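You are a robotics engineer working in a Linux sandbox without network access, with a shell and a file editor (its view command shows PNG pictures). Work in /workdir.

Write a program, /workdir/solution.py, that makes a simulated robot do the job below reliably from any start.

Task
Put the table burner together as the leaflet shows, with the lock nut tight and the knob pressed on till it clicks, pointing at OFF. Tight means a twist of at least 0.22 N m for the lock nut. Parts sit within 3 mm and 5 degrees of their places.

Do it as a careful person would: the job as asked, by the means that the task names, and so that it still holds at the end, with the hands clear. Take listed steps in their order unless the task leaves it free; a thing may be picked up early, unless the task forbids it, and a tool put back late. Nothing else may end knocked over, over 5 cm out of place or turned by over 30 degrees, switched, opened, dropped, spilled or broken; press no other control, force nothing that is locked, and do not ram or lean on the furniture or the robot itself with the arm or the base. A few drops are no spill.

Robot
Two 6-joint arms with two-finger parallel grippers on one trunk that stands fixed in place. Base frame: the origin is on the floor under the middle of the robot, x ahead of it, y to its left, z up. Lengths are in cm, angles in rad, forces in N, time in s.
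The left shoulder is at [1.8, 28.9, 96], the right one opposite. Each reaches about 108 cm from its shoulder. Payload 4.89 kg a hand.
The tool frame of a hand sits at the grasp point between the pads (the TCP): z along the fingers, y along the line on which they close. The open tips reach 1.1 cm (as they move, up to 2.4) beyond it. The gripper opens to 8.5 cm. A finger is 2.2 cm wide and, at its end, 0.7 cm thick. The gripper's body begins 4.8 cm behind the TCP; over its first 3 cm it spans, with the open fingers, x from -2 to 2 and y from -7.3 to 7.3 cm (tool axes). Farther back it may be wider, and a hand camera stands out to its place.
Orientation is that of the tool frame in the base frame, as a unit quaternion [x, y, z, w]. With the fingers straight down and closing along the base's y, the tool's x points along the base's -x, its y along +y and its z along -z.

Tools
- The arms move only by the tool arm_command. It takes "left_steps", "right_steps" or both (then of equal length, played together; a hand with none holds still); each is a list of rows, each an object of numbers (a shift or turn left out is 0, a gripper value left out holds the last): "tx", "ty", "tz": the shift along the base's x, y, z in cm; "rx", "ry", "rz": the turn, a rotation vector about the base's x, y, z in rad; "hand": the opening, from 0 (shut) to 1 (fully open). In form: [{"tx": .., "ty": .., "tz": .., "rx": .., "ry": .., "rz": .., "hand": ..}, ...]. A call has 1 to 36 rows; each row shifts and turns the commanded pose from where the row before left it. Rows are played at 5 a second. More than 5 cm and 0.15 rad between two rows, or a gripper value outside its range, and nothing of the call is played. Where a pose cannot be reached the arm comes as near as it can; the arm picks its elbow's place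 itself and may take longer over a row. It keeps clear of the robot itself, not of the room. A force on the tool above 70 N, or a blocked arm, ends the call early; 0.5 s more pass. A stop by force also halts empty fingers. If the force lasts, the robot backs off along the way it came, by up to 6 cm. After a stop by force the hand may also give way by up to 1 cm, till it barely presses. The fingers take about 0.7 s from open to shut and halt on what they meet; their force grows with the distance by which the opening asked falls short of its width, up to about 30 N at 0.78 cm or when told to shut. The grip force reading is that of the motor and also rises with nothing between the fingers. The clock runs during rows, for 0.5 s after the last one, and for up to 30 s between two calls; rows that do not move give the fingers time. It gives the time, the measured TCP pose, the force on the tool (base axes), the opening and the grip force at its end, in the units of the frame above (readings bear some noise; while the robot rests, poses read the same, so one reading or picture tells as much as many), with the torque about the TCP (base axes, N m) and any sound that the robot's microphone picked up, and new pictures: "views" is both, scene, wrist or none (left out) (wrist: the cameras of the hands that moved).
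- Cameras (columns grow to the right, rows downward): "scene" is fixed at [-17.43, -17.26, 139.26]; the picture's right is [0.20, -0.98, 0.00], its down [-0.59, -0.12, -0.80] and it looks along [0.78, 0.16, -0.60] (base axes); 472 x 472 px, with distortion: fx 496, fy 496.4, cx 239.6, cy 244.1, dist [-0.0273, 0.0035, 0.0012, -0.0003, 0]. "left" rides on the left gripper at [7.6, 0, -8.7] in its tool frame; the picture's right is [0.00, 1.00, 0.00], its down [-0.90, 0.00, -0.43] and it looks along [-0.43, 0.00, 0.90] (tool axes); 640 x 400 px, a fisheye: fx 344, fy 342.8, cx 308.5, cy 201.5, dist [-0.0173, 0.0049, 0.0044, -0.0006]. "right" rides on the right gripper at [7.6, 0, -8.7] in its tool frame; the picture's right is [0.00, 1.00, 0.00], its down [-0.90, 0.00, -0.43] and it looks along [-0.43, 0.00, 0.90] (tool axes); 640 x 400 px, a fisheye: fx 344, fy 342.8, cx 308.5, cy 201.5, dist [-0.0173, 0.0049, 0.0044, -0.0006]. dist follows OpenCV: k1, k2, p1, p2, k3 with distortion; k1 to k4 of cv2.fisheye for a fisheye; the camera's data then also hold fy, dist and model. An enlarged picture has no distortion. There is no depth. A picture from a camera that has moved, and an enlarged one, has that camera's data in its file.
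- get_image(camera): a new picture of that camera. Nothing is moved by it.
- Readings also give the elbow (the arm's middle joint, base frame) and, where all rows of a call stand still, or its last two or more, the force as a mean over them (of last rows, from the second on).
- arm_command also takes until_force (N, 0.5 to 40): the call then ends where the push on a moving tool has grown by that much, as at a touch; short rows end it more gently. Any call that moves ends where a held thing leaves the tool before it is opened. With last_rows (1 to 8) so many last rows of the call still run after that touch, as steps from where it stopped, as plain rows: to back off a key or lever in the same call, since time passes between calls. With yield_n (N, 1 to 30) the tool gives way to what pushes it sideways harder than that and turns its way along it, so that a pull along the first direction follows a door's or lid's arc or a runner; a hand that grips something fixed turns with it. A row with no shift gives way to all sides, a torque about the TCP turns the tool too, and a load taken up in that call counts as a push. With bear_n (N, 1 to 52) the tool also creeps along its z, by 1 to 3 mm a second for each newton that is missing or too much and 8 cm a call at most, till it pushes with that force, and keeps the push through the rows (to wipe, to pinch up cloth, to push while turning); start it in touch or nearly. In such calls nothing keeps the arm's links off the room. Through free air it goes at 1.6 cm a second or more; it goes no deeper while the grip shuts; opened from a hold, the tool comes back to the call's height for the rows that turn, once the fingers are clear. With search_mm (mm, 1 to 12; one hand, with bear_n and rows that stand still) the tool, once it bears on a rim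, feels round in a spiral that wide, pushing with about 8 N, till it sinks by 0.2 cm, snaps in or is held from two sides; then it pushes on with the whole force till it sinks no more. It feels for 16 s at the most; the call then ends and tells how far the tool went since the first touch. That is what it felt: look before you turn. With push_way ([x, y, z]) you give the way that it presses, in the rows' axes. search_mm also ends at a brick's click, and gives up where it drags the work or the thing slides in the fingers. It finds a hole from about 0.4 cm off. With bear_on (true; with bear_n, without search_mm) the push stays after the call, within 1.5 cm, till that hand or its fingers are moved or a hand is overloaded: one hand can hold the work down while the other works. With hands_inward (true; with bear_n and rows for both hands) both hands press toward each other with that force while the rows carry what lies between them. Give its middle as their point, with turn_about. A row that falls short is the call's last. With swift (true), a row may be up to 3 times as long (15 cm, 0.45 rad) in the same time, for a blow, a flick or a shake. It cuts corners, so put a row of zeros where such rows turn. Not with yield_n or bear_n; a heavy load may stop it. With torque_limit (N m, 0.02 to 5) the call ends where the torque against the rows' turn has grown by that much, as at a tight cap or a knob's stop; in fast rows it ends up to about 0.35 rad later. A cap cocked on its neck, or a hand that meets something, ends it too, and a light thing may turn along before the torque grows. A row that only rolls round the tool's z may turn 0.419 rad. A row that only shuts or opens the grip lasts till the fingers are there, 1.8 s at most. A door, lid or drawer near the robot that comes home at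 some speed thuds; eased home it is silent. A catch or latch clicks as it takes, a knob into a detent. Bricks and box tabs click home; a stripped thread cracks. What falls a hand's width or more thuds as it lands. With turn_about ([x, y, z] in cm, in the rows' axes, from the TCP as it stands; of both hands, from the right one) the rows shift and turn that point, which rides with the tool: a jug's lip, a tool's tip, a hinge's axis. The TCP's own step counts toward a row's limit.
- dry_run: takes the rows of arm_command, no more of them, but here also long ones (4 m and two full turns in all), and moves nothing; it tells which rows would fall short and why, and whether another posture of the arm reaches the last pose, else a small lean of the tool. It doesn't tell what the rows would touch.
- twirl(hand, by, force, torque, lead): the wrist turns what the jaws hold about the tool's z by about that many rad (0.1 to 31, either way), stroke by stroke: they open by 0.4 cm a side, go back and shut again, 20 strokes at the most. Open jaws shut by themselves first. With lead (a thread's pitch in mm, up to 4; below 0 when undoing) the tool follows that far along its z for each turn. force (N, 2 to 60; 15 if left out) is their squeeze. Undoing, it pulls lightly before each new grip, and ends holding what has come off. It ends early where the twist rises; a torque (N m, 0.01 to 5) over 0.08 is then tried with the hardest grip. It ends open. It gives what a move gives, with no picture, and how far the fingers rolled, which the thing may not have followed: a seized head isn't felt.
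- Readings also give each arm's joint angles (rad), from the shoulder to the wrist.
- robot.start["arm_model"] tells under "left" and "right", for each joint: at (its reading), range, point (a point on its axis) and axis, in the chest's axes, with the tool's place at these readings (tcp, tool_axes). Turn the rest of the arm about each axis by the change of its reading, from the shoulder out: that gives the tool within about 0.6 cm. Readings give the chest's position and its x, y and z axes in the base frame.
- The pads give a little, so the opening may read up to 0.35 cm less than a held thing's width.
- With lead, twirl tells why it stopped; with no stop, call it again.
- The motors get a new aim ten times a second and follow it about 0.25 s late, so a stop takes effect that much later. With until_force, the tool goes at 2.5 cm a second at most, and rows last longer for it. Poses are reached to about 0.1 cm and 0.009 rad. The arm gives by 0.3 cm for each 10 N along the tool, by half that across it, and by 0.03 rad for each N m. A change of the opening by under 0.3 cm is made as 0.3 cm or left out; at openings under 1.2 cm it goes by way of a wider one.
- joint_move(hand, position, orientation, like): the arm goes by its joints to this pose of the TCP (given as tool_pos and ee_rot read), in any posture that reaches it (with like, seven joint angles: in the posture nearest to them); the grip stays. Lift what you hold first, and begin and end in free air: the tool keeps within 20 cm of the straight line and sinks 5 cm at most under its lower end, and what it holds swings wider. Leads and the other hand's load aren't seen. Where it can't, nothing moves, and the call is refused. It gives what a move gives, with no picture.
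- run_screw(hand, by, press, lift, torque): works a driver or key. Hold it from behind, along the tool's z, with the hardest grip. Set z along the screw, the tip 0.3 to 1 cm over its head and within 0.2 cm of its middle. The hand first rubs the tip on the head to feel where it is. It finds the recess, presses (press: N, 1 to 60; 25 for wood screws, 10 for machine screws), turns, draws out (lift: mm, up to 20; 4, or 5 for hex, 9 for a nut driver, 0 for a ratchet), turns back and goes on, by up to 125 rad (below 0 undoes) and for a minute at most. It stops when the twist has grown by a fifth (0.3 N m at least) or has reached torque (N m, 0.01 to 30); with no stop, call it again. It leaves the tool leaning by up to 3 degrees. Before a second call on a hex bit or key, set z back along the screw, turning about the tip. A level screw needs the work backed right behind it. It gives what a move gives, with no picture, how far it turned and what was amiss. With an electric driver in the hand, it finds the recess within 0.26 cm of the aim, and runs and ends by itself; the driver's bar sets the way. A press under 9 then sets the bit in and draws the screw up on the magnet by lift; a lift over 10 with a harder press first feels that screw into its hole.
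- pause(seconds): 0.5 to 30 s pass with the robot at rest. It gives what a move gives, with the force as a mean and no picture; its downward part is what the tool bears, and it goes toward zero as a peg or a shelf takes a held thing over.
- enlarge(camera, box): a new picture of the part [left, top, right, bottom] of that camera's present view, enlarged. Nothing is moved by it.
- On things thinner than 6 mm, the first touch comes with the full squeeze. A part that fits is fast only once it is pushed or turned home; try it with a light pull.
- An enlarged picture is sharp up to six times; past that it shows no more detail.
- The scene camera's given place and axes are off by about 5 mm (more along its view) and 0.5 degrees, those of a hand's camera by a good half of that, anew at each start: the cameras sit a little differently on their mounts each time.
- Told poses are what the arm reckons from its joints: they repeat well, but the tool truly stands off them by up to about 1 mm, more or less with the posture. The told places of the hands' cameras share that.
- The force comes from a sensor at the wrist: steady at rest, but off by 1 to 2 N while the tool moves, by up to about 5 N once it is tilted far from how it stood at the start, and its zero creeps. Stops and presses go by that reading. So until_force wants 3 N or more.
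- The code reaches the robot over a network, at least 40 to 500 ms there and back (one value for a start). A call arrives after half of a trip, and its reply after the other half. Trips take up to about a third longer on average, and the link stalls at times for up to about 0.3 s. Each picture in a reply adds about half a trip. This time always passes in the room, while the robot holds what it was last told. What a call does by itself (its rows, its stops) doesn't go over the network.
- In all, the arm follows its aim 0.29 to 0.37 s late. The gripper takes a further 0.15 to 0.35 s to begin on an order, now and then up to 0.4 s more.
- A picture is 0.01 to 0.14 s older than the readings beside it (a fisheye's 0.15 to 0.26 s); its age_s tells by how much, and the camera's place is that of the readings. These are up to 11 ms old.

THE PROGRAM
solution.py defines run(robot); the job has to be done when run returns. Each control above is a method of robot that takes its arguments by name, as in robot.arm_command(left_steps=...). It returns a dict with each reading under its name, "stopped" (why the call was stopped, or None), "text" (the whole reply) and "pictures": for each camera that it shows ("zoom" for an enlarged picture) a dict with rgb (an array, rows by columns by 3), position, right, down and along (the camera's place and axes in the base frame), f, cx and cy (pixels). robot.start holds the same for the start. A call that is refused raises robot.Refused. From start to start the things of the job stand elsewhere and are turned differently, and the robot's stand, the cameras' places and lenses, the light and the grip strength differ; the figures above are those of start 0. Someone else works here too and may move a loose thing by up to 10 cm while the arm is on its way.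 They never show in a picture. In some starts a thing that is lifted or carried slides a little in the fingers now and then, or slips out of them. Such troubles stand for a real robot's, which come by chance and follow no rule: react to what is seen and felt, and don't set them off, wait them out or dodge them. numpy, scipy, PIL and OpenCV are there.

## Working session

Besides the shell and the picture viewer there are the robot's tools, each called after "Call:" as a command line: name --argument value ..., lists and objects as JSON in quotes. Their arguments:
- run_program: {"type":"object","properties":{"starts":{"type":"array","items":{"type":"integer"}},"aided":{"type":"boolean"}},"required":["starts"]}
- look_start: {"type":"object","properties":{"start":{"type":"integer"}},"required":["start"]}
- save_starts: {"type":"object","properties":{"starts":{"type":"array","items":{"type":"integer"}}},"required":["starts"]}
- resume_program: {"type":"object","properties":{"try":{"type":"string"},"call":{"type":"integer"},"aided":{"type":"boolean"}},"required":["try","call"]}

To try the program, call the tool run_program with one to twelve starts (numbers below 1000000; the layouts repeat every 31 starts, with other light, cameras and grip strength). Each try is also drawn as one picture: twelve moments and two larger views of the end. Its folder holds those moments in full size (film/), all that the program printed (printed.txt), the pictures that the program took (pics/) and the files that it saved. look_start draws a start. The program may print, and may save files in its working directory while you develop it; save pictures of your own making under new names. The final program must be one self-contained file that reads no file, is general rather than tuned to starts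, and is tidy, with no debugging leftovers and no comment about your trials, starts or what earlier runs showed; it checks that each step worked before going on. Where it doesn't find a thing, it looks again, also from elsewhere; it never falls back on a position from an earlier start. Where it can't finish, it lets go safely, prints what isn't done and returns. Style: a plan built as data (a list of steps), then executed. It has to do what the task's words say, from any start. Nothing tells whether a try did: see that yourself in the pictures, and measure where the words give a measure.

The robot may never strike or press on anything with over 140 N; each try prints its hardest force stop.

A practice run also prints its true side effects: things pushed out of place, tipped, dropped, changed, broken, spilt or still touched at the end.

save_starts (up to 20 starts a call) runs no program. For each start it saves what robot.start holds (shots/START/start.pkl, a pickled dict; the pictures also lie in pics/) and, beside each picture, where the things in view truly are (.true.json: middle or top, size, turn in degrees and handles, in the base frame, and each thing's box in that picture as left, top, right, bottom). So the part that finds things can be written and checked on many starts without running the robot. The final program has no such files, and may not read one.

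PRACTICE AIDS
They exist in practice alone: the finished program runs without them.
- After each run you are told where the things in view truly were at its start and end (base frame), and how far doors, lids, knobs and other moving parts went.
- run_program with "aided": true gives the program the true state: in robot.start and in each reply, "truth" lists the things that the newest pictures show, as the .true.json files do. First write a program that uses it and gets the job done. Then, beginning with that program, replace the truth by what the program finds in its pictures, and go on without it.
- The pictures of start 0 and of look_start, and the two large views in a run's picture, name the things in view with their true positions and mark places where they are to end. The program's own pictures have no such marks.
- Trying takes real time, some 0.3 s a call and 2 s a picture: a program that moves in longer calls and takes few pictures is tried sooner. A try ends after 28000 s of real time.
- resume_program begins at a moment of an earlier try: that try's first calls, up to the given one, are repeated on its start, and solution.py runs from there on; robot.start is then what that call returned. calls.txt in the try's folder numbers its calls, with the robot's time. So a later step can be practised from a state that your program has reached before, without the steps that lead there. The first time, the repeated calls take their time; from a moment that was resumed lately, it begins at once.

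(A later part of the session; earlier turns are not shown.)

Call:
run_program --starts '[22,0,3]' --aided true

```text
start 22: the program ran to its end; ended at 143 s after 80 calls; force stops 0; side effects: none; picture: runs/009_start22/film.png
truly, at the start (base frame, cm): burner body middle [57.0, -5.0, 78.8], turned -1.0 degrees; pan support middle [90.5, -17.9, 78.1], turned 177.0 degrees; pan support middle [90.7, -13.5, 78.1], turned 177.0 degrees; pan support middle [91.0, -9.1, 78.1], turned 177.0 degrees; pan support middle [91.2, -4.7, 78.1], turned 177.0 degrees; drip dish middle [32.3, 2.5, 74.7], turned 10.0 degrees; burner base middle [29.5, -17.3, 75.0], turned 13.0 degrees; small flame crown middle [74.5, -22.3, 75.0], turned 0.0 degrees; small enamel disc middle [80.3, -20.5, 74.7], turned -4.0 degrees; large flame crown middle [78.3, 6.5, 75.0], turned -1.0 degrees; enamel ring middle [77.5, -9.3, 74.7], turned -2.0 degrees; lock nut middle [40.9, -14.5, 74.6], turned -4.0 degrees; gas knob middle [39.2, -21.1, 75.1], turned 1.0 degrees; leaflet middle [64.7, 25.8, 87.3], turned 5.0 degrees
truly, at the end (base frame, cm): burner body middle [57.0, -5.0, 78.8], turned -1.0 degrees; pan support middle [90.5, -17.9, 78.1], turned 177.0 degrees; pan support middle [90.7, -13.5, 78.1], turned 177.0 degrees; pan support middle [91.0, -9.1, 78.1], turned 177.0 degrees; pan support middle [91.2, -4.7, 78.1], turned 177.0 degrees; drip dish middle [56.9, -3.7, 80.7], turned 9.0 degrees; burner base middle [57.0, -3.8, 81.8], turned 14.0 degrees; small flame crown middle [74.5, -22.3, 75.0], turned 0.0 degrees; small enamel disc middle [80.3, -20.5, 74.7], turned -4.0 degrees; large flame crown middle [78.3, 6.5, 75.0], turned -1.0 degrees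; enamel ring middle [77.5, -9.3, 74.7], turned -2.0 degrees; lock nut middle [40.7, -17.6, 74.6], turned -6.0 degrees; gas knob middle [39.2, -21.1, 75.1], turned 1.0 degrees
File "solution.py", line 890, in insert
    self.travel(self.tool_for(shift(z=step.depth + 4) @ seat))
    ~~~~~~~~~~~^^^^^^^^^^^^^^^^^^^^^^^^^^^^^^^^^^^^^^^^^^^^^^^
  File "solution.py", line 798, in travel
    self.arm.move(*path, goal, stride=3.0 if self.hold else 4.5, width=width)
    ~~~~~~~~~~~~~^^^^^^^^^^^^^^^^^^^^^^^^^^^^^^^^^^^^^^^^^^^^^^^^^^^^^^^^^^^^
  File "solution.py", line 649, in move
    raise Trouble(f"a move was stopped: {stopped}")
<run_path>.Trouble: a move was stopped: stopped in row 6 (right hand): the held thing left the tool; the commanded pose is now the measured one

start 0: the program ran to its end; ended at 357 s after 98 calls; force stops 0; side effects: none; picture: runs/009_start0/film.png
truly, at the start (base frame, cm): burner body middle [55.9, -10.0, 78.8], turned 3.0 degrees; pan support middle [90.3, -3.2, 78.1], turned 179.0 degrees; pan support middle [90.5, 1.2, 78.1], turned 179.0 degrees; pan support middle [90.6, 5.6, 78.1], turned 179.0 degrees; pan support middle [90.7, 10.0, 78.1], turned 179.0 degrees; drip dish middle [31.6, 1.5, 74.7], turned 6.0 degrees; burner base middle [31.0, -15.2, 75.0], turned 6.0 degrees; small flame crown middle [72.0, -21.0, 75.0], turned 0.0 degrees; small enamel disc middle [80.4, -21.8, 74.7], turned 9.0 degrees; large flame crown middle [75.5, 6.5, 75.0], turned -1.0 degrees; enamel ring middle [77.0, -8.8, 74.7], turned -4.0 degrees; lock nut middle [40.4, -11.8, 74.6], turned 0.0 degrees; gas knob middle [40.2, -19.8, 75.1], turned 0.0 degrees; leaflet middle [63.0, 26.5, 87.3], turned -6.0 degrees; drying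 block middle [89.1, 3.4, 75.2], turned -1.0 degrees
truly, at the end (base frame, cm): burner body middle [55.9, -10.0, 78.8], turned 3.0 degrees; pan support middle [90.3, -3.2, 78.1], turned 179.0 degrees; pan support middle [90.5, 1.2, 78.1], turned 179.0 degrees; pan support middle [90.6, 5.6, 78.1], turned 179.0 degrees; pan support middle [90.7, 10.0, 78.1], turned 179.0 degrees; drip dish middle [55.9, -8.7, 80.7], turned 9.0 degrees; burner base middle [55.8, -8.7, 81.8], turned 8.0 degrees; small flame crown middle [72.0, -21.0, 75.0], turned 0.0 degrees; small enamel disc middle [80.4, -21.8, 74.7], turned 9.0 degrees; large flame crown middle [75.5, 6.5, 75.0], turned -1.0 degrees; enamel ring middle [77.0, -8.8, 74.7], turned -4.0 degrees; lock nut middle [55.9, -8.7, 81.9], turned -14.0 degrees; gas knob middle [40.2, -19.8, 75.1], turned 0.0 degrees; leaflet middle [63.0, 26.5, 87.3], turned -6.0 degrees; drying block middle [89.1, 3.4, 75.2], turned -1.0 degrees
Traceback (most recent call last):
  File "solution.py", line 1003, in run
    _run(_Robot(robot)); note("END")
    ~~~~^^^^^^^^^^^^^^^
  File "solution.py", line 935, in run
    job.pick(step)
    ~~~~~~~~^^^^^^
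  File "solution.py", line 845, in pick
    thing = self.loose[step.part]
            ~~~~~~~~~~^^^^^^^^^^^
KeyError: 'small flame crown'

start 3: the program ran to its end; ended at 105 s after 56 calls; force stops 0; side effects: none; picture: runs/009_start3/film.png
truly, at the start (base frame, cm): burner body middle [56.9, -3.7, 78.8], turned 4.0 degrees; pan support middle [91.3, -8.8, 78.1], turned -178.0 degrees; pan support middle [91.2, -4.4, 78.1], turned -178.0 degrees; pan support middle [91.1, 0.0, 78.1], turned -178.0 degrees; pan support middle [91.0, 4.4, 78.1], turned -178.0 degrees; drip dish middle [31.7, 3.8, 74.7], turned -2.0 degrees; burner base middle [31.0, -14.4, 75.0], turned 2.0 degrees; small flame crown middle [66.1, -23.5, 75.0], turned 1.0 degrees; small enamel disc middle [83.6, -19.8, 74.7], turned 20.0 degrees; large flame crown middle [78.2, 4.9, 75.0], turned 8.0 degrees; enamel ring middle [77.3, -9.2, 74.7], turned 0.0 degrees; lock nut middle [41.1, -10.8, 74.6], turned -6.0 degrees; gas knob middle [51.1, -23.4, 75.1], turned -8.0 degrees; leaflet middle [49.2, 24.8, 87.3], turned 0.0 degrees
truly, at the end (base frame, cm): burner body middle [56.9, -3.7, 78.8], turned 4.0 degrees; pan support middle [91.3, -8.8, 78.1], turned -178.0 degrees; pan support middle [91.2, -4.4, 78.1], turned -178.0 degrees; pan support middle [91.1, 0.0, 78.1], turned -178.0 degrees; pan support middle [91.0, 4.4, 78.1], turned -178.0 degrees; drip dish middle [56.8, -2.5, 80.7], turned -3.0 degrees; burner base middle [31.0, -22.1, 75.0], turned 1.0 degrees; small flame crown middle [66.1, -23.5, 75.0], turned 1.0 degrees; small enamel disc middle [83.6, -19.8, 74.7], turned 20.0 degrees; large flame crown middle [78.2, 4.9, 75.0], turned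 8.0 degrees; enamel ring middle [77.3, -9.2, 74.7], turned 0.0 degrees; lock nut middle [41.1, -10.8, 74.6], turned -6.0 degrees; gas knob middle [51.1, -23.4, 75.1], turned -8.0 degrees
File "solution.py", line 890, in insert
    self.travel(self.tool_for(shift(z=step.depth + 4) @ seat))
    ~~~~~~~~~~~^^^^^^^^^^^^^^^^^^^^^^^^^^^^^^^^^^^^^^^^^^^^^^^
  File "solution.py", line 798, in travel
    self.arm.move(*path, goal, stride=3.0 if self.hold else 4.5, width=width)
    ~~~~~~~~~~~~~^^^^^^^^^^^^^^^^^^^^^^^^^^^^^^^^^^^^^^^^^^^^^^^^^^^^^^^^^^^^
  File "solution.py", line 649, in move
    raise Trouble(f"a move was stopped: {stopped}")
<run_path>.Trouble: a move was stopped: stopped in row 5 (right hand): the held thing left the tool; the commanded pose is now the measured one
```

```bash
cd /workdir; cat runs/009_start0/log.txt | cut -c1-330
```

```text
[1 4s]     arm_command 0   [63.94, -42.35, 105.22] F [0.0, -0.1, -0.1] M [0.0, 0.0, 0.01] w 8.53 0.10 
[2 7s]     arm_command 11  [8.53] [51.91, -6.0, 103.97] F [0.2, -0.2, 0.7] M [0.02, 0.02, 0.01] w 8.53 0.00 
[3 7s] search body [([55.9, -8.7, 79.9], 0.9), ([65.6, 21.8, 79.2], 0.32), ([77.7, 16.0, 80.7], 0.2)]
[4 10s]     arm_command 6   [45.03, -8.76, 93.1] F [0.5, -0.6, -0.3] M [0.1, 0.09, 0.04] w 8.53 0.00 
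[6 14s]     arm_command 15   [57.02, -14.29, 96.06] F [0.1, -0.2, 0.2] M [0.04, 0.02, 0.01] w 8.53 0.00 
[8 17s]     arm_command 9   [56.03, -8.67, 97.09] F [-0.5, 0.7, 0.0] M [-0.13, -0.06, 0.04] w 8.53 0.00 
[10 21s]     arm_command 15   [56.0, -8.8, 97.06] F [0.4, 0.4, 0.5] M [-0.08, 0.01, 0.03] w 8.53 0.10 
[12 24s]     arm_command 9   [56.94, -2.98, 96.02] F [0.1, 0.1, -0.2] M [-0.03, 0.0, 0.01] w 8.53 0.00 
[13 24s] track body at [55.97 -8.67 80.02] lean 0.2 head 3.1 change [0.03 0.03 0.14 0.08 0.13 0.07] match 0.94 colour 1.00 0.5s ('TRUE', [55.9, -10.0, 78.8], [74.0, 83.6], 3.0, 0)
[13 24s] track body at [55.74 -8.45 80.  ] lean 0.2 head 3.1 change [-0.18  0.27  0.13  0.15  0.14  0.05] match 0.97 colour 1.00 0.5s ('TRUE', [55.9, -10.0, 78.8], [74.0, 83.6], 3.0, 0)
[13 24s] track body at [55.88 -8.53 79.91] lean 0.3 head 3.1 change [-0.05  0.18  0.03  0.27  0.15  0.05] match 0.96 colour 1.00 0.4s ('TRUE', [55.9, -10.0, 78.8], [74.0, 83.6], 3.0, 0)
[13 24s] track body at [55.86 -8.77 79.9 ] lean 0.2 head 3.1 change [-0.08 -0.06  0.02  0.22 -0.03  0.04] match 0.95 colour 1.00 0.5s ('TRUE', [55.9, -10.0, 78.8], [74.0, 83.6], 3.0, 0)
[13 24s] track body at [55.74 -8.84 79.95] lean 0.1 head 3.1 change [-0.21 -0.13  0.07  0.11  0.05  0.06] match 0.95 colour 1.00 0.5s ('TRUE', [55.9, -10.0, 78.8], [74.0, 83.6], 3.0, 0)
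[13 24s] track body at [55.94 -8.7  79.87] lean 0.1 head 3.0 change [-0.    0.   -0.01 -0.01  0.07  0.  ] match 0.91 colour 1.00 0.2s ('TRUE', [55.9, -10.0, 78.8], [74.0, 83.6], 3.0, 0)
[13 24s] calibrate [55.77 -8.65 80.02  0.1   0.08  3.03] 0.93 [ 0.03 -0.16 -0.14 -0.05 -0.05  0.02]
[14 31s]     arm_command 15   [29.99, -7.02, 103.04] F [0.3, -0.1, 0.0] M [0.02, 0.04, 0.0] w 8.53 0.00 
[15 31s] search drip dish [([31.4, 1.6, 74.0], 0.75), ([31.5, 1.5, 72.3], 0.59), ([31.2, 1.7, 72.7], 0.53)]
[16 31s] track drip dish at [31.5   1.63 73.94] lean 0.0 head 0.0 change [ 0.09  0.07 -0.06  0.    0.    0.  ] match 0.97 colour 1.00 0.6s ('TRUE', [31.6, 1.5, 74.7], [74.0, 75.4], 6.0, 0)
[16 31s] search burner base [([30.9, -15.2, 73.7], 0.91), ([30.2, -14.5, 74.2], 0.58), ([73.9, 6.2, 74.4], 0.31)]
[17 31s] track burner base at [ 30.99 -15.11  73.82] lean 0.0 head 0.0 change [0.06 0.07 0.08 0.   0.   0.  ] match 0.84 colour 1.00 0.5s ('TRUE', [31.0, -15.2, 75.0], [74.0, 76.0], 6.0, 0)
[17 31s] search lock nut [([40.3, -11.8, 73.8], 0.95), ([76.8, -27.6, 73.4], 0.24)]
[18 31s] track lock nut at [ 40.41 -11.68  73.81] lean 0.0 head 0.0 change [ 0.11  0.09 -0.03  0.    0.    0.  ] match 0.86 colour 1.00 0.4s ('TRUE', [40.4, -11.8, 74.6], [74.0, 75.2], 0.0, 0)
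[18 31s] search small flame crown [([76.8, 7.8, 74.0], 0.49), ([77.1, 7.2, 74.0], 0.49), ([70.5, 5.7, 74.0], 0.47)]
[18 31s] search small enamel disc [([79.7, -21.5, 74.1], 0.83), ([53.4, -18.2, 74.0], 0.0), ([52.5, -0.8, 74.0], 0.0)]
[18 31s] search large flame crown [([75.3, 6.6, 73.9], 0.87), ([74.4, 6.3, 74.4], 0.84), ([74.2, 8.3, 74.2], 0.36)]
[18 31s] search enamel ring [([76.7, -8.7, 74.0], 0.85), ([75.8, -8.7, 74.4], 0.78), ([68.4, 23.8, 74.0], 0.0)]
[18 31s] search gas knob [([40.0, -19.7, 74.1], 0.8), ([77.3, -8.2, 73.9], 0.65), ([70.8, -17.6, 74.0], 0.0)]
[19 31s] track gas knob at [ 40.14 -19.65  73.97] lean 0.0 head 0.0 change [ 0.13  0.06 -0.09  0.    0.    0.  ] match 0.89 colour 0.94 0.5s ('TRUE', [40.2, -19.8, 75.1], [74.0, 76.3], 0.0, 0)
[19 31s] search block [([76.7, -34.2, 73.9], 0.4), ([19.3, -32.3, 74.0], 0.33), ([48.8, -31.4, 74.4], 0.27)]
[20 41s]     arm_command 12   [72.02, -6.03, 101.01] F [0.0, 0.2, -0.4] M [-0.05, 0.0, 0.01] w 8.53 0.00 
[21 41s] search small flame crown [([100.7, -6.8, 73.9], 0.67), ([71.6, -20.2, 74.3], 0.54), ([101.2, -3.1, 73.9], 0.49)]
[21 41s] search small enamel disc [([80.3, -21.7, 74.0], 0.86), ([77.8, 20.7, 74.0], 0.7), ([67.4, 22.9, 74.2], 0.68)]
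[22 41s] track small enamel disc at [ 80.34 -21.69  73.96] lean 0.0 head 0.0 change [ 0.09  0.05 -0.06  0.    0.    0.  ] match 0.80 colour 1.00 0.5s ('TRUE', [80.4, -21.8, 74.7], [74.0, 75.5], 9.0, 0)
[22 41s] search large flame crown [([75.3, 6.6, 73.9], 0.9)]
[23 41s] track large flame crown at [75.34  6.62 74.01] lean 0.0 head 0.0 change [0.03 0.02 0.15 0.   0.   0.  ] match 0.89 colour 1.00 0.6s ('TRUE', [75.5, 6.5, 75.0], [74.0, 76.1], -1.0, 0)
[23 41s] search enamel ring [([76.9, -8.7, 74.1], 0.86), ([71.0, 25.5, 74.2], 0.3)]
[24 41s] track enamel ring at [76.95 -8.7  73.97] lean 0.0 head 0.0 change [ 0.06  0.04 -0.09  0.    0.    0.  ] match 0.87 colour 1.00 0.6s ('TRUE', [77.0, -8.8, 74.7], [74.0, 75.5], -4.0, 0)
[24 41s] search block [([87.8, 3.5, 73.9], 0.89), ([98.5, -12.1, 73.5], 0.47), ([98.1, -7.1, 73.9], 0.44)]
[25 41s] track block at [87.95  3.56 73.94] lean 0.0 head -1.3 change [0.1  0.09 0.01 0.   0.   0.06] match 0.90 colour 0.92 0.6s ('TRUE', [89.1, 3.4, 75.2], [74.0, 76.4], -1.0, 0)
[26 51s]     arm_command 16  [1.7] [31.52, -6.51, 81.61] F [-0.4, 0.0, 0.3] M [0.01, -0.07, 0.01] w 1.69 0.00 
[27 51s] track drip dish at [31.52  1.57 74.01] lean 0.0 head 0.0 change [ 0.02 -0.06  0.07  0.    0.    0.  ] match 0.94 colour 1.00 0.7s ('TRUE', [31.6, 1.5, 74.7], [74.0, 75.4], 6.0, 0)
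[28 53s]     arm_command 3   [31.49, -6.59, 78.27] F [-0.2, 0.0, 0.3] M [-0.01, -0.02, 0.02] w 1.69 0.10 
[29 55s]     arm_command 3   [31.6, -6.56, 78.28] F [-0.7, -0.3, 0.3] M [0.03, -0.1, 0.01] w 1.69 0.10 
[30 56s]     arm_command 3   [31.42, -6.61, 78.36] F [0.0, 0.0, 0.4] M [0.01, -0.02, 0.02] w 1.69 0.10 
[31 58s]     arm_command 3   [31.6, -6.57, 78.31] F [0.0, 0.2, 0.1] M [-0.04, -0.01, 0.01] w 1.69 0.00 
[32 59s]     arm_command 4 {'until_force': 5.0}  [31.47, -6.6, 77.07] F [-0.2, -0.1, -0.1] M [0.02, -0.04, 0.01] w 1.69 0.00 
[33 61s]     arm_command 2  [0.0] [31.47, -6.6, 77.07] F [0.0, 0.2, 0.0] M [-0.04, 0.01, 0.02] w 0.32 26.60 
[34 63s]     arm_command 7   [31.48, -6.59, 80.11] F [0.0, -0.2, -1.5] M [-0.11, -0.01, 0.01] w 0.36 26.40 
[35 67s]     arm_command 16   [55.66, -16.86, 90.65] F [0.0, 0.0, -1.8] M [-0.14, -0.01, 0.03] w 0.36 26.20 
[36 67s] track drip dish at [55.37 -8.91 87.  ] lean 4.2 head 0.0 change [-0.34 -0.21 -0.59 -4.18 -0.13  0.  ] match 0.93 colour 1.00 0.6s ('TRUE', [55.5, -8.9, 87.7], [86.3, 89.1], 9.0, 4)
[37 70s]     arm_command 5   [56.11, -16.86, 87.18] F [-0.1, 0.1, -1.3] M [-0.16, -0.03, 0.02] w 0.36 25.60 
[38 70s] track drip dish at [55.77 -8.65 84.15] lean 0.4 head 0.0 change [-0.03 -0.01 -0.01 -0.27  0.21  0.  ] match 0.91 colour 1.00 0.5s ('TRUE', [55.9, -8.7, 84.8], [84.0, 85.6], 9.0, 0)
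[39 72s]     arm_command 3   [56.11, -16.86, 87.14] F [-0.3, 0.2, -1.4] M [-0.17, -0.06, 0.03] w 0.36 26.10 
[40 74s]     arm_command 3   [56.1, -16.78, 87.14] F [0.3, 0.0, -1.4] M [-0.14, 0.04, 0.02] w 0.36 25.40 
[41 75s]     arm_command 3   [56.01, -16.92, 87.07] F [0.2, -0.1, -1.5] M [-0.12, 0.01, 0.0] w 0.36 26.20 
[42 79s]     arm_command 16 {'until_force': 5.0}  [56.16, -16.93, 83.06] F [-0.1, 0.5, -0.4] M [-0.15, -0.01, 0.03] w 0.36 26.00 stopped in row 16 (right hand): the force on the tool changed by as much as was asked; the commanded pose now lies on the row's line, as far along as the tool got
[42 79s] gap drip dish [ 0.07 -0.08  0.03  0.02 -0.35 -2.94]
[43 79s] track drip dish at [55.85 -8.69 80.08] lean 0.5 head 0.1 change [0.01 0.03 0.03 0.37 0.31 0.  ] match 0.94 colour 1.00 0.6s ('TRUE', [55.9, -8.7, 80.8], [80.0, 81.5], 9.0, 0)
[43 79s] gap seen [ 0.08 -0.05  0.06  0.4  -0.05 -2.94]
[44 82s]     arm_command 2  [1.3] [56.16, -16.93, 83.06] F [0.3, 0.0, -0.3] M [0.0, 0.04, 0.01] w 1.30 0.10 
[45 84s]     arm_command 6   [56.11, -16.92, 87.11] F [0.2, -0.2, 0.1] M [0.02, 0.02, 0.0] w 1.30 0.00 
[46 86s]     arm_command 5  [8.53] [53.2, -8.67, 93.71] F [0.1, -0.5, -0.3] M [0.07, 0.02, 0.01] w 8.50 0.10 
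[47 86s] track drip dish at [55.86 -8.67 79.95] lean 0.2 head 3.0 change [ 0.09 -0.03 -0.06  0.09 -0.    0.  ] match 0.97 colour 1.00 0.5s ('TRUE', [55.9, -8.7, 80.7], [80.0, 81.4], 9.0, 0)
[47 86s] confirm drip dish [ 0.09 -0.03 -0.06  0.09 -0.    0.  ] 0.97
[48 90s]     arm_command 12  [1.95] [30.98, -20.32, 81.65] F [0.0, 0.0, 0.1] M [-0.01, 0.01, 0.01] w 1.94 0.10 
[49 90s] track burner base at [ 30.95 -15.1   73.98] lean 0.0 head 0.0 change [-0.04  0.02  0.17  0.    0.    0.  ] match 0.82 colour 1.00 0.9s ('TRUE', [31.0, -15.2, 75.0], [74.0, 76.0], 6.0, 0)
[50 93s]     arm_command 3   [30.94, -20.18, 78.87] F [0.1, 0.1, -0.1] M [-0.03, 0.02, 0.02] w 1.94 0.10 
[51 94s]     arm_command 3   [30.95, -20.18, 78.88] F [0.3, 0.0, 0.4] M [-0.01, 0.05, 0.02] w 1.94 0.20 
[52 96s]     arm_command 3   [30.99, -20.28, 78.85] F [0.0, 0.0, -0.1] M [-0.01, 0.0, 0.01] w 1.94 0.20 
[53 97s]     arm_command 3   [30.99, -20.28, 78.85] F [-0.2, -0.4, 0.1] M [0.04, -0.04, 0.01] w 1.94 0.10 
[54 99s]     arm_command 5 {'until_force': 5.0}  [30.9, -20.18, 77.35] F [-0.1, 0.2, 0.4] M [-0.03, -0.02, 0.01] w 1.94 0.10 
[55 101s]     arm_command 2  [0.0] [30.9, -20.19, 77.35] F [0.1, 0.0, 0.1] M [-0.02, -0.06, 0.01] w 0.58 28.40 
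[56 103s]     arm_command 7   [30.87, -20.23, 80.34] F [0.0, -0.4, -2.1] M [-0.06, -0.01, 0.01] w 0.58 29.20 
[57 107s]     arm_command 16   [55.73, -13.76, 91.0] F [0.0, 0.1, -1.5] M [-0.12, 0.0, 0.01] w 0.58 29.00 
[58 107s] track burner base at [55.67 -8.63 87.64] lean 0.1 head -0.1 change [-0.13  0.03 -0.   -0.19  0.04 -0.  ] match 0.93 colour 0.93 0.5s ('TRUE', [55.7, -8.7, 88.6], [87.6, 89.7], 8.0, 0)
[59 110s]     arm_command 5   [55.83, -13.74, 87.46] F [0.2, 0.0, -1.8] M [-0.12, 0.03, 0.02] w 0.58 28.60 
[60 110s] track burner base at [55.75 -8.61 84.14] lean 0.3 head -0.1 change [-0.   -0.02  0.   -0.01 -0.02 -0.  ] match 0.94 colour 1.00 0.5s ('TRUE', [55.8, -8.7, 85.1], [84.1, 86.1], 8.0, 0)
[61 112s]     arm_command 3   [55.82, -13.74, 87.47] F [0.2, 0.2, -1.1] M [-0.12, 0.03, 0.02] w 0.58 29.10 
[62 114s]     arm_command 3   [55.93, -13.83, 87.4] F [-0.1, 0.3, -1.5] M [-0.13, -0.02, 0.01] w 0.58 28.80 
[63 115s]     arm_command 3   [55.83, -13.71, 87.49] F [-0.1, 0.0, -1.5] M [-0.1, -0.01, 0.02] w 0.58 28.90 
[64 118s]     arm_command 14 {'until_force': 5.0}  [55.83, -13.79, 84.15] F [0.1, 0.0, -1.3] M [-0.1, 0.01, 0.02] w 0.58 28.80 stopped in row 14 (right hand): the force on the tool changed by as much as was asked; the commanded pose now lies on the row's line, as far along as the tool got
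[64 118s] gap burner base [-0.02 -0.03 -0.02 -0.18  0.05 -3.15]
[65 118s] track burner base at [55.73 -8.67 80.82] lean 0.3 head -0.1 change [-0.02  0.01  0.03  0.28  0.04  0.  ] match 0.96 colour 0.92 0.6s ('TRUE', [55.8, -8.7, 81.8], [80.8, 82.8], 8.0, 0)
[65 118s] gap seen [-0.03 -0.02  0.01  0.09  0.08 -3.15]
[66 121s]     arm_command 2  [1.55] [55.83, -13.79, 84.14] F [0.0, 0.1, 0.3] M [-0.03, -0.01, 0.01] w 1.58 0.10 
[67 123s]     arm_command 6   [55.82, -13.78, 88.14] F [-0.1, 0.1, 0.6] M [-0.02, -0.02, -0.02] w 1.58 0.10 
[68 125s]     arm_command 4  [8.53] [53.11, -8.69, 94.78] F [0.1, -0.3, 0.4] M [0.05, 0.01, 0.01] w 8.53 0.00 
[69 125s] track burner base at [55.75 -8.66 80.77] lean 0.1 head 3.0 change [-0.02 -0.01 -0.05  0.03 -0.01  0.  ] match 0.91 colour 1.00 0.6s ('TRUE', [55.8, -8.7, 81.8], [80.8, 82.8], 8.0, 0)
[69 125s] confirm burner base [-0.02 -0.01 -0.05  0.03 -0.01  0.  ] 0.91
[70 130s]     arm_command 9  [4.57] [40.46, -11.7, 81.01] F [0.3, 0.2, 0.3] M [-0.03, 0.04, -0.01] w 4.54 0.00 
[71 130s] track lock nut at [ 40.4  -11.76  73.89] lean 0.0 head 0.0 change [-0.01 -0.08  0.09  0.    0.    0.  ] match 0.74 colour 1.00 0.5s ('TRUE', [40.4, -11.8, 74.6], [74.0, 75.2], 0.0, 0)
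[72 132s]     arm_command 3   [40.43, -11.74, 77.89] F [-0.4, 0.0, 0.1] M [-0.01, -0.06, 0.01] w 4.54 0.30 
[73 133s]     arm_command 3   [40.43, -11.74, 77.9] F [-0.3, 0.0, 0.3] M [-0.01, -0.04, 0.0] w 4.54 0.20 
[74 135s]     arm_command 3   [40.31, -11.76, 78.03] F [0.0, -0.2, 0.4] M [0.01, 0.0, 0.01] w 4.54 0.10 
[75 136s]     arm_command 3   [40.45, -11.82, 77.92] F [-0.2, 0.0, 0.0] M [-0.01, -0.04, 0.01] w 4.54 0.10 
[76 138s]     arm_command 4 {'until_force': 5.0}  [40.45, -11.76, 76.61] F [-0.3, 0.4, 0.7] M [-0.06, -0.04, 0.01] w 4.54 0.10 
[77 139s]     arm_command 2  [0.0] [40.44, -11.76, 76.61] F [-0.2, 0.2, 0.8] M [-0.05, -0.01, 0.0] w 3.20 29.50 
[78 142s]     arm_command 7   [40.43, -11.76, 79.55] F [0.1, 0.4, -0.4] M [-0.07, 0.01, 0.0] w 3.20 29.50 
[79 145s]     arm_command 14   [55.74, -8.59, 90.36] F [0.2, -0.1, -0.5] M [0.01, 0.02, 0.02] w 3.20 30.30 
[80 145s] track lock nut at [55.7  -8.57 87.71] lean 0.3 head -0.0 change [ 0.    0.02  0.07  0.33 -0.08  0.  ] match 0.76 colour 1.00 0.5s ('TRUE', [55.7, -8.6, 88.3], [87.7, 88.9], 0.0, 0)
[81 148s]     arm_command 5   [55.77, -8.7, 86.76] F [0.3, -0.2, -0.1] M [0.03, 0.05, 0.01] w 3.20 29.70 
[82 148s] track lock nut at [55.72 -8.69 84.13] lean 0.3 head -0.0 change [-0.01 -0.    0.01 -0.03  0.01  0.  ] match 0.76 colour 1.00 0.6s ('TRUE', [55.7, -8.7, 84.8], [84.2, 85.4], 0.0, 0)
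[83 150s]     arm_command 3   [55.88, -8.69, 86.75] F [-0.6, -0.3, -0.3] M [0.03, -0.09, 0.0] w 3.20 29.90 
[84 152s]     arm_command 3   [55.74, -8.59, 86.74] F [-0.1, 0.2, -0.5] M [-0.02, -0.01, 0.01] w 3.20 29.60 
[85 153s]     arm_command 3   [55.89, -8.68, 86.74] F [-0.4, 0.0, -0.3] M [-0.01, -0.05, 0.01] w 3.20 29.90 
[86 156s]     arm_command 12 {'until_force': 5.0}  [55.87, -8.71, 84.82] F [-0.4, -0.1, 0.9] M [-0.03, -0.06, 0.0] w 3.20 29.10 stopped in row 9 (right hand): the force on the tool changed by as much as was asked; the commanded pose now lies on the row's line, as far along as the tool got
[86 156s] gap lock nut [ 0.05 -0.05  0.87  0.19 -0.15 -3.03]
[87 156s] track lock nut at [55.82 -8.69 82.17] lean 0.3 head 0.0 change [ 0.    0.01 -0.01 -0.01  0.16 -0.  ] match 0.89 colour 1.00 0.5s ('TRUE', [55.9, -8.7, 82.8], [82.2, 83.4], 0.0, 0)
[87 156s] gap seen [ 0.05 -0.04  0.86  0.18  0.01 -3.03]
[88 158s]     arm_command 2  [3.97] [55.8, -8.65, 84.82] F [-0.3, 0.4, 0.3] M [-0.07, -0.04, 0.01] w 4.00 0.10 
[89 159s]     arm_command 3   [55.8, -8.65, 84.82] F [-0.3, 0.3, 0.2] M [-0.06, -0.04, 0.01] w 4.00 0.10 
[90 161s]     arm_command 3   [55.8, -8.65, 84.82] F [-0.3, 0.4, 0.5] M [-0.08, -0.06, 0.0] w 4.00 0.00 
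[91 162s]     arm_command 3   [55.69, -8.67, 84.83] F [-0.2, 0.1, 0.2] M [-0.02, -0.04, 0.02] w 4.00 0.10 
[92 231s]     twirl 0 {'hand': 'right', 'by': 20, 'lead': 1.5, 'torque': 0.3}  [55.83, -8.73, 84.54] F [-0.1, 0.1, 0.4] M [-0.03, 0.0, 0.01] w 4.79 0.00 fingers rolled: 17.977 | strokes: 7
[92 231s] time_s: 231.1
left_tool_pos: [35.0, 49.97, 124.98]
left_ee_rot: [0.0, 1.0, 0.0, 0.0]
left_ft_force: [0.1, -0.4, -0.7]
left_mean force: [0.03, -0.29, -0.69]
left_wrist_torque: [0.04, 0.0, -0.01]
left_width: 8.53
left_gripper_force: 0.1
left_joint angles: [-0.731, -0.469, 0.0, 1.639, 1.171, 1.569, -0.73]
left_elbow: [-7.8, 28.71, 133.91]
right_tool_pos: [55.83, -8.73, 84.54]
right_ee_rot: [0.905, 0.426, -0.001, 0.0]
right_ft_force: [-0.1, 0.1, 0.4]
right_mean force: [-0.22, 0.17, 0.18]
right_wrist_torque: [-0.03, 0.0, 0.01]
right_width: 4.79
right_gripper_force: 0.0
right_joint angles: [0.363, 0.454, 0.0, 1.822, 2.274, 1.571, 2.623]
right_elbow: [23.2, -34.7, 134.19]
chest position: [0.0, 0.02, 96.01]
chest axes: [[1.0, 0.0, 0.0], [0.0, 1.0, 0.0], [0.0, 0.0, 1.0]]
fingers rolled: 17.977
strokes: 7
[93 297s]     twirl 0 {'hand': 'right', 'by': 20, 'lead': 1.5, 'torque': 0.3}  [55.85, -8.74, 84.3] F [-0.1, 0.5, -0.2] M [-0.09, 0.0, 0.01] w 4.79 0.00 fingers rolled: 15.708 | strokes: 6
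[93 297s] time_s: 296.7
left_tool_pos: [35.0, 49.97, 124.98]
left_ee_rot: [0.0, 1.0, 0.0, 0.0]
left_ft_force: [-0.1, -0.2, -0.4]
left_mean force: [0.08, -0.22, -0.58]
left_wrist_torque: [0.02, -0.03, -0.01]
left_width: 8.53
left_gripper_force: 0.1
left_joint angles: [-0.731, -0.469, 0.0, 1.639, 1.171, 1.569, -0.73]
left_elbow: [-7.8, 28.71, 133.91]
right_tool_pos: [55.85, -8.74, 84.3]
right_ee_rot: [0.903, 0.429, 0.001, 0.002]
right_ft_force: [-0.1, 0.5, -0.2]
right_mean force: [-0.08, 0.34, -0.21]
right_wrist_torque: [-0.09, 0.0, 0.01]
right_width: 4.79
right_gripper_force: 0.0
right_joint angles: [0.365, 0.457, 0.0, 1.827, 2.286, 1.573, 2.618]
right_elbow: [23.28, -34.72, 134.1]
chest position: [0.0, 0.02, 96.01]
chest axes: [[1.0, 0.0, 0.0], [0.0, 1.0, 0.0], [0.0, 0.0, 1.0]]
fingers rolled: 15.708
strokes: 6
[94 350s]     twirl 0 {'hand': 'right', 'by': 20, 'lead': 1.5, 'torque': 0.3}  [55.85, -8.7, 84.26] F [-0.2, 0.4, 0.1] M [-0.08, -0.01, 0.01] w 4.75 0.00 fingers rolled: 6.877 | strokes: 6 | stopped: the twist at the wrist rose to the torque asked for
[94 350s] time_s: 349.7
left_tool_pos: [35.0, 49.97, 124.98]
left_ee_rot: [0.0, 1.0, 0.0, 0.0]
left_ft_force: [-0.1, -0.4, -0.3]
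left_mean force: [-0.06, -0.21, -0.65]
left_wrist_torque: [0.05, -0.04, 0.0]
left_width: 8.53
left_gripper_force: 0.1
left_joint angles: [-0.731, -0.469, 0.0, 1.639, 1.171, 1.569, -0.73]
left_elbow: [-7.8, 28.71, 133.91]
right_tool_pos: [55.85, -8.7, 84.26]
right_ee_rot: [0.526, 0.85, 0.0, -0.005]
right_ft_force: [-0.2, 0.4, 0.1]
right_mean force: [-0.18, 0.23, -0.06]
right_wrist_torque: [-0.08, -0.01, 0.01]
right_width: 4.75
right_gripper_force: 0.0
right_joint angles: [0.36, 0.459, 0.0, 1.822, 2.276, 1.562, 1.468]
right_elbow: [23.41, -34.7, 134.09]
chest position: [0.0, 0.02, 96.01]
chest axes: [[1.0, 0.0, 0.0], [0.0, 1.0, 0.0], [0.0, 0.0, 1.0]]
fingers rolled: 6.877
strokes: 6
stopped: the twist at the wrist rose to the torque asked for
[95 351s]     arm_command 2  [4.17] [55.85, -8.7, 84.27] F [0.1, 0.0, -0.2] M [-0.02, 0.02, 0.01] w 4.18 0.10 
[96 353s]     arm_command 6   [55.82, -8.69, 88.27] F [-0.5, 0.0, -0.2] M [-0.01, -0.04, -0.01] w 4.18 0.10 
[97 356s]     arm_command 10  [8.53] [53.14, -8.64, 94.91] F [-0.8, -0.4, -0.7] M [0.05, -0.11, 0.0] w 8.53 0.00 
[98 356s] track lock nut at [55.86 -8.64 81.15] lean 0.8 head 3.0 change [ 0.1  -0.   -0.16  0.45 -0.58  0.  ] match 0.87 colour 1.00 0.5s ('TRUE', [55.9, -8.7, 81.9], [81.3, 82.5], -14.0, 0)
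[98 356s] confirm lock nut [ 0.1  -0.   -0.16  0.45 -0.58  0.  ] 0.87
[98 356s] Traceback (most recent call last):
  File "solution.py", line 1003, in run
    _run(_Robot(robot)); note("END")
    ~~~~^^^^^^^^^^^^^^^
  File "solution.py", line 935, in run
    job.pick(step)
    ~~~~~~~~^^^^^^
  File "solution.py", line 845, in pick
    thing = self.loose[step.part]
            ~~~~~~~~~~^^^^^^^^^^^
KeyError: 'small flame crown'
```

```bash
cd /workdir && grep -v "arm_command" runs/009_start22/log.txt | cut -c1-300 | head -48;  grep -B8 TROUBLE runs/009_start22/log.txt | cut -c1-300; grep -B8 TROUBLE runs/009_start3/log.txt | cut -c1-300
```

```text
[3 6s] search body [([57.0, -3.9, 79.8], 0.89), ([76.4, 24.9, 80.9], 0.34), ([77.4, 26.4, 81.2], 0.29)]
[13 24s] track body at [57.11 -3.78 79.88] lean 0.3 head -1.4 change [ 0.08  0.11  0.11 -0.19 -0.25 -0.13] match 0.94 colour 1.00 0.5s ('TRUE', [57.0, -5.0, 78.8], [74.0, 83.6], -1.0, 0)
[13 24s] track body at [56.99 -3.69 79.81] lean 0.4 head -1.4 change [-0.04  0.19  0.04  0.33 -0.19 -0.08] match 0.95 colour 1.00 0.5s ('TRUE', [57.0, -5.0, 78.8], [74.0, 83.6], -1.0, 0)
[13 24s] track body at [57.01 -3.8  79.83] lean 0.4 head -1.3 change [-0.02  0.08  0.06  0.14 -0.34  0.03] match 0.97 colour 1.00 0.4s ('TRUE', [57.0, -5.0, 78.8], [74.0, 83.6], -1.0, 0)
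[13 24s] track body at [56.94 -3.78 79.81] lean 0.3 head -1.3 change [-0.09  0.1   0.04 -0.31 -0.06  0.05] match 0.96 colour 1.00 0.5s ('TRUE', [57.0, -5.0, 78.8], [74.0, 83.6], -1.0, 0)
[13 24s] track body at [56.93 -3.82 79.85] lean 0.3 head -1.4 change [-0.09  0.07  0.08 -0.22  0.26 -0.07] match 0.95 colour 1.00 0.6s ('TRUE', [57.0, -5.0, 78.8], [74.0, 83.6], -1.0, 0)
[13 24s] track body at [57.04 -3.89 79.75] lean 0.4 head -1.4 change [ 0.01 -0.   -0.02 -0.06 -0.39 -0.03] match 0.90 colour 1.00 0.2s ('TRUE', [57.0, -5.0, 78.8], [74.0, 83.6], -1.0, 0)
[13 24s] calibrate [56.98 -3.76 80.05  0.03 -0.02 -1.51] 0.93 [-0.09  0.16 -0.22  0.23  0.25  0.25]
[15 31s] search drip dish [([32.2, 2.5, 74.1], 0.72), ([32.2, 2.4, 74.1], 0.72), ([32.1, 2.4, 72.8], 0.54)]
[16 31s] track drip dish at [32.29  2.56 74.03] lean 0.0 head 0.0 change [ 0.11  0.1  -0.09  0.    0.    0.  ] match 0.96 colour 1.00 0.5s ('TRUE', [32.3, 2.5, 74.7], [74.0, 75.4], 10.0, 0)
[16 31s] search burner base [([29.4, -17.4, 73.9], 0.88), ([28.8, -16.5, 74.5], 0.56), ([60.6, 28.3, 74.0], 0.0)]
[17 31s] track burner base at [ 29.46 -17.28  73.94] lean 0.0 head 0.0 change [0.07 0.07 0.07 0.   0.   0.  ] match 0.84 colour 1.00 0.5s ('TRUE', [29.5, -17.3, 75.0], [74.0, 76.0], 13.0, 0)
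[17 31s] search lock nut [([40.9, -14.6, 73.9], 0.95), ([78.6, -27.6, 73.8], 0.28), ([61.2, 19.6, 74.0], 0.0)]
[18 31s] track lock nut at [ 40.98 -14.54  73.9 ] lean 0.0 head 0.0 change [ 0.1   0.1  -0.02  0.    0.    0.  ] match 0.87 colour 1.00 0.5s ('TRUE', [40.9, -14.5, 74.6], [74.0, 75.2], -4.0, 0)
[18 31s] search small flame crown [([74.4, -22.4, 74.1], 0.61), ([79.5, 7.7, 74.0], 0.48), ([75.0, 2.6, 73.9], 0.35)]
[18 31s] search small enamel disc [([79.5, -20.5, 74.2], 0.8), ([54.6, 5.8, 74.0], 0.0), ([54.0, -11.9, 74.0], 0.0)]
[18 31s] search large flame crown [([78.4, 6.3, 74.0], 0.74), ([75.4, 6.0, 73.8], 0.46)]
[18 31s] search enamel ring [([77.3, -9.5, 74.1], 0.76), ([76.3, -9.5, 74.6], 0.65), ([66.6, 23.2, 74.0], 0.0)]
[18 31s] search gas knob [([39.1, -21.2, 74.0], 0.82), ([72.0, 5.5, 74.0], 0.0), ([71.4, -12.5, 74.0], 0.0)]
[19 31s] track gas knob at [ 39.18 -21.1   74.02] lean 0.0 head 0.0 change [0.08 0.12 0.04 0.   0.   0.  ] match 0.88 colour 0.94 0.5s ('TRUE', [39.2, -21.1, 75.1], [74.0, 76.3], 1.0, 0)
[19 31s] search block [([72.3, -29.6, 73.6], 0.17), ([71.8, -35.8, 74.0], 0.12), ([74.4, 28.6, 74.0], 0.0)]
[21 40s] search small flame crown [([99.8, -1.9, 74.2], 0.71), ([100.8, -7.1, 74.0], 0.65), ([74.0, -21.7, 74.3], 0.61)]
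[22 40s] track small flame crown at [ 74.49 -22.31  74.04] lean 0.0 head 0.0 change [ 0.47 -0.62 -0.23  0.    0.    0.  ] match 0.92 colour 1.00 0.6s ('TRUE', [74.5, -22.3, 75.0], [74.0, 76.0], 0.0, 0)
[22 40s] search small enamel disc [([80.2, -20.6, 74.0], 0.86), ([71.9, 23.1, 73.8], 0.7), ([81.5, 23.5, 74.3], 0.68)]
[23 40s] track small enamel disc at [ 80.26 -20.49  74.02] lean 0.0 head 0.0 change [0.05 0.1  0.   0.   0.   0.  ] match 0.82 colour 1.00 0.4s ('TRUE', [80.3, -20.5, 74.7], [74.0, 75.5], -4.0, 0)
[23 40s] search large flame crown [([78.4, 6.4, 73.9], 0.88)]
[24 40s] track large flame crown at [78.37  6.48 74.06] lean 0.0 head 0.0 change [0.01 0.04 0.16 0.   0.   0.  ] match 0.85 colour 1.00 0.6s ('TRUE', [78.3, 6.5, 75.0], [74.0, 76.1], -1.0, 0)
[24 40s] search enamel ring [([77.5, -9.4, 74.1], 0.84)]
[25 40s] track enamel ring at [77.51 -9.32 74.05] lean 0.0 head 0.0 change [ 0.03  0.08 -0.02  0.    0.    0.  ] match 0.89 colour 1.00 0.6s ('TRUE', [77.5, -9.3, 74.7], [74.0, 75.5], -2.0, 0)
[25 40s] search block [([88.4, -11.3, 73.8], 0.93), ([88.5, -10.4, 73.7], 0.74), ([98.3, -7.2, 73.9], 0.29)]
[26 40s] track block at [ 88.45 -11.15  73.93] lean 0.0 head -3.2 change [ 0.03  0.11  0.08  0.    0.   -0.03] match 0.92 colour 0.93 0.5s ('TRUE', [89.5, -11.2, 75.2], [74.0, 76.4], -3.0, 0)
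[28 51s] track drip dish at [32.29  2.51 74.07] lean 0.0 head 0.0 change [-0.   -0.05  0.04  0.    0.    0.  ] match 0.94 colour 1.00 0.6s ('TRUE', [32.3, 2.5, 74.7], [74.0, 75.4], 10.0, 0)
[37 67s] track drip dish at [56.76 -3.87 87.4 ] lean 8.0 head 0.3 change [-0.17 -0.14 -0.25 -4.39 -6.71  0.  ] match 0.48 colour 0.46 0.6s ('TRUE', [57.0, -4.5, 85.4], [81.5, 89.4], 9.0, 20)
[39 70s] track drip dish at [57.21 -3.81 84.04] lean 3.4 head -0.5 change [ 0.22 -0.09 -0.14 -1.67 -2.69 -0.  ] match 0.42 colour 0.62 0.6s ('TRUE', [57.0, -4.1, 82.6], [79.1, 86.1], 9.0, 14)
[43 78s] gap drip dish [-0.02  0.    1.16 -0.18 -0.06  0.96]
[44 78s] track drip dish at [56.96 -3.75 80.89] lean 5.5 head -0.5 change [-0.    0.02 -0.32  1.63  5.34 -0.  ] match 0.90 colour 1.00 0.6s ('TRUE', [57.0, -3.7, 81.5], [79.7, 83.3], 9.0, 6)
[44 78s] gap seen [-0.02  0.02  0.84  1.41  5.3   0.96]
[48 85s] track drip dish at [56.95 -3.72 79.97] lean 0.2 head -1.5 change [-0.03  0.04 -0.08  0.12  0.02 -0.  ] match 0.97 colour 1.00 0.5s ('TRUE', [56.9, -3.7, 80.7], [80.0, 81.4], 9.0, 0)
[48 85s] confirm drip dish [-0.03  0.04 -0.08  0.12  0.02 -0.  ] 0.97
[50 90s] track burner base at [ 29.48 -17.31  74.01] lean 0.0 head 0.0 change [ 0.02 -0.02  0.07  0.    0.    0.  ] match 0.82 colour 1.00 0.8s ('TRUE', [29.5, -17.3, 75.0], [74.0, 76.0], 13.0, 0)
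[59 106s] track burner base at [56.78 -3.76 87.64] lean 0.1 head -0.6 change [-0.14 -0.05  0.02 -0.25  0.01  0.  ] match 0.91 colour 1.00 0.6s ('TRUE', [56.8, -3.7, 88.6], [87.6, 89.6], 14.0, 0)
[61 109s] track burner base at [57.02 -3.83 84.19] lean 0.2 head -0.6 change [ 0.01 -0.02 -0.02 -0.21 -0.1  -0.  ] match 0.95 colour 1.00 0.6s ('TRUE', [57.0, -3.8, 85.1], [84.1, 86.2], 14.0, 0)
[65 118s] gap burner base [ 0.01 -0.04 -0.01 -0.15 -0.08  0.82]
[66 118s] track burner base at [56.99 -3.77 80.88] lean 0.4 head -0.7 change [-0.    0.03  0.04  0.51  0.1  -0.  ] match 0.95 colour 0.92 0.6s ('TRUE', [57.0, -3.8, 81.8], [80.8, 82.9], 14.0, 0)
[66 118s] gap seen [ 0.01 -0.01  0.03  0.36  0.03  0.82]
[70 124s] track burner base at [56.99 -3.79 80.82] lean 0.1 head -1.5 change [ 0.01 -0.02 -0.03  0.06  0.02 -0.  ] match 0.91 colour 1.00 0.6s ('TRUE', [57.0, -3.8, 81.8], [80.8, 82.8], 14.0, 0)
[70 124s] confirm burner base [ 0.01 -0.02 -0.03  0.06  0.02 -0.  ] 0.91
[72 129s] track lock nut at [ 40.95 -14.53  73.96] lean 0.0 head 0.0 change [-0.03  0.01  0.07  0.    0.    0.  ] match 0.74 colour 1.00 0.6s ('TRUE', [40.9, -14.5, 74.6], [74.0, 75.2], -4.0, 0)
[73 131s]     arm_command 3   [40.97, -14.49, 77.92] F [-0.4, 0.1, 0.2] M [-0.05, -0.05, 0.01] w 4.60 0.00 
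[74 132s]     arm_command 3   [40.96, -14.51, 78.05] F [-0.1, 0.0, 0.3] M [-0.03, -0.01, 0.01] w 4.60 0.00 
[75 134s]     arm_command 3   [40.93, -14.57, 77.96] F [-0.3, 0.7, -0.1] M [-0.13, -0.02, 0.01] w 4.60 0.00 
[76 135s]     arm_command 3   [40.95, -14.57, 77.97] F [-0.3, 0.3, 0.0] M [-0.06, -0.02, 0.01] w 4.60 0.10 
[77 137s]     arm_command 4 {'until_force': 5.0}  [40.98, -14.43, 76.69] F [-0.6, 0.1, 0.3] M [-0.04, -0.07, 0.0] w 4.60 0.10 
[78 139s]     arm_command 2  [0.0] [40.98, -14.43, 76.7] F [-0.6, 0.3, 0.6] M [-0.01, -0.07, 0.01] w 3.19 31.00 
[79 141s]     arm_command 7   [40.97, -14.45, 79.72] F [-0.1, 0.1, -1.5] M [-0.02, 0.01, -0.01] w 3.19 30.80 
[80 143s]     arm_command 15   [41.56, -14.01, 91.99] F [-0.5, -0.5, -0.8] M [0.04, -0.04, 0.01] w 0.00 23.60 stopped in row 6 (right hand): the held thing left the tool; the commanded pose is now the measured one
[80 143s] TROUBLE a move was stopped: stopped in row 6 (right hand): the held thing left the tool; the commanded pose is now the measured one
[49 93s]     arm_command 3   [31.02, -19.52, 78.84] F [0.1, -0.3, -0.1] M [0.04, 0.01, 0.0] w 1.92 0.20 
[50 94s]     arm_command 3   [30.98, -19.45, 78.84] F [0.0, -0.1, -0.2] M [0.01, 0.01, 0.0] w 1.92 0.10 
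[51 96s]     arm_command 3   [31.03, -19.53, 78.84] F [-0.3, 0.1, -0.1] M [-0.01, -0.04, 0.01] w 1.92 0.00 
[52 98s]     arm_command 3   [31.04, -19.51, 78.95] F [0.1, 0.1, -0.2] M [-0.01, 0.02, 0.01] w 1.92 0.00 
[53 99s]     arm_command 5 {'until_force': 5.0}  [30.94, -19.55, 77.27] F [0.1, 0.2, -0.1] M [-0.03, 0.0, 0.01] w 1.92 0.10 
[54 101s]     arm_command 2  [0.0] [30.94, -19.55, 77.26] F [0.0, 0.1, -0.1] M [0.0, -0.03, 0.02] w 0.59 29.40 
[55 104s]     arm_command 7   [30.98, -19.54, 80.24] F [-0.4, -0.2, -2.1] M [-0.06, -0.05, 0.0] w 0.59 29.50 
[56 105s]     arm_command 17   [32.4, -18.86, 91.95] F [-0.3, 0.1, -0.3] M [-0.02, -0.04, -0.01] w 0.00 21.80 stopped in row 5 (right hand): the held thing left the tool; the commanded pose is now the measured one
[56 105s] TROUBLE a move was stopped: stopped in row 5 (right hand): the held thing left the tool; the commanded pose is now the measured one
```

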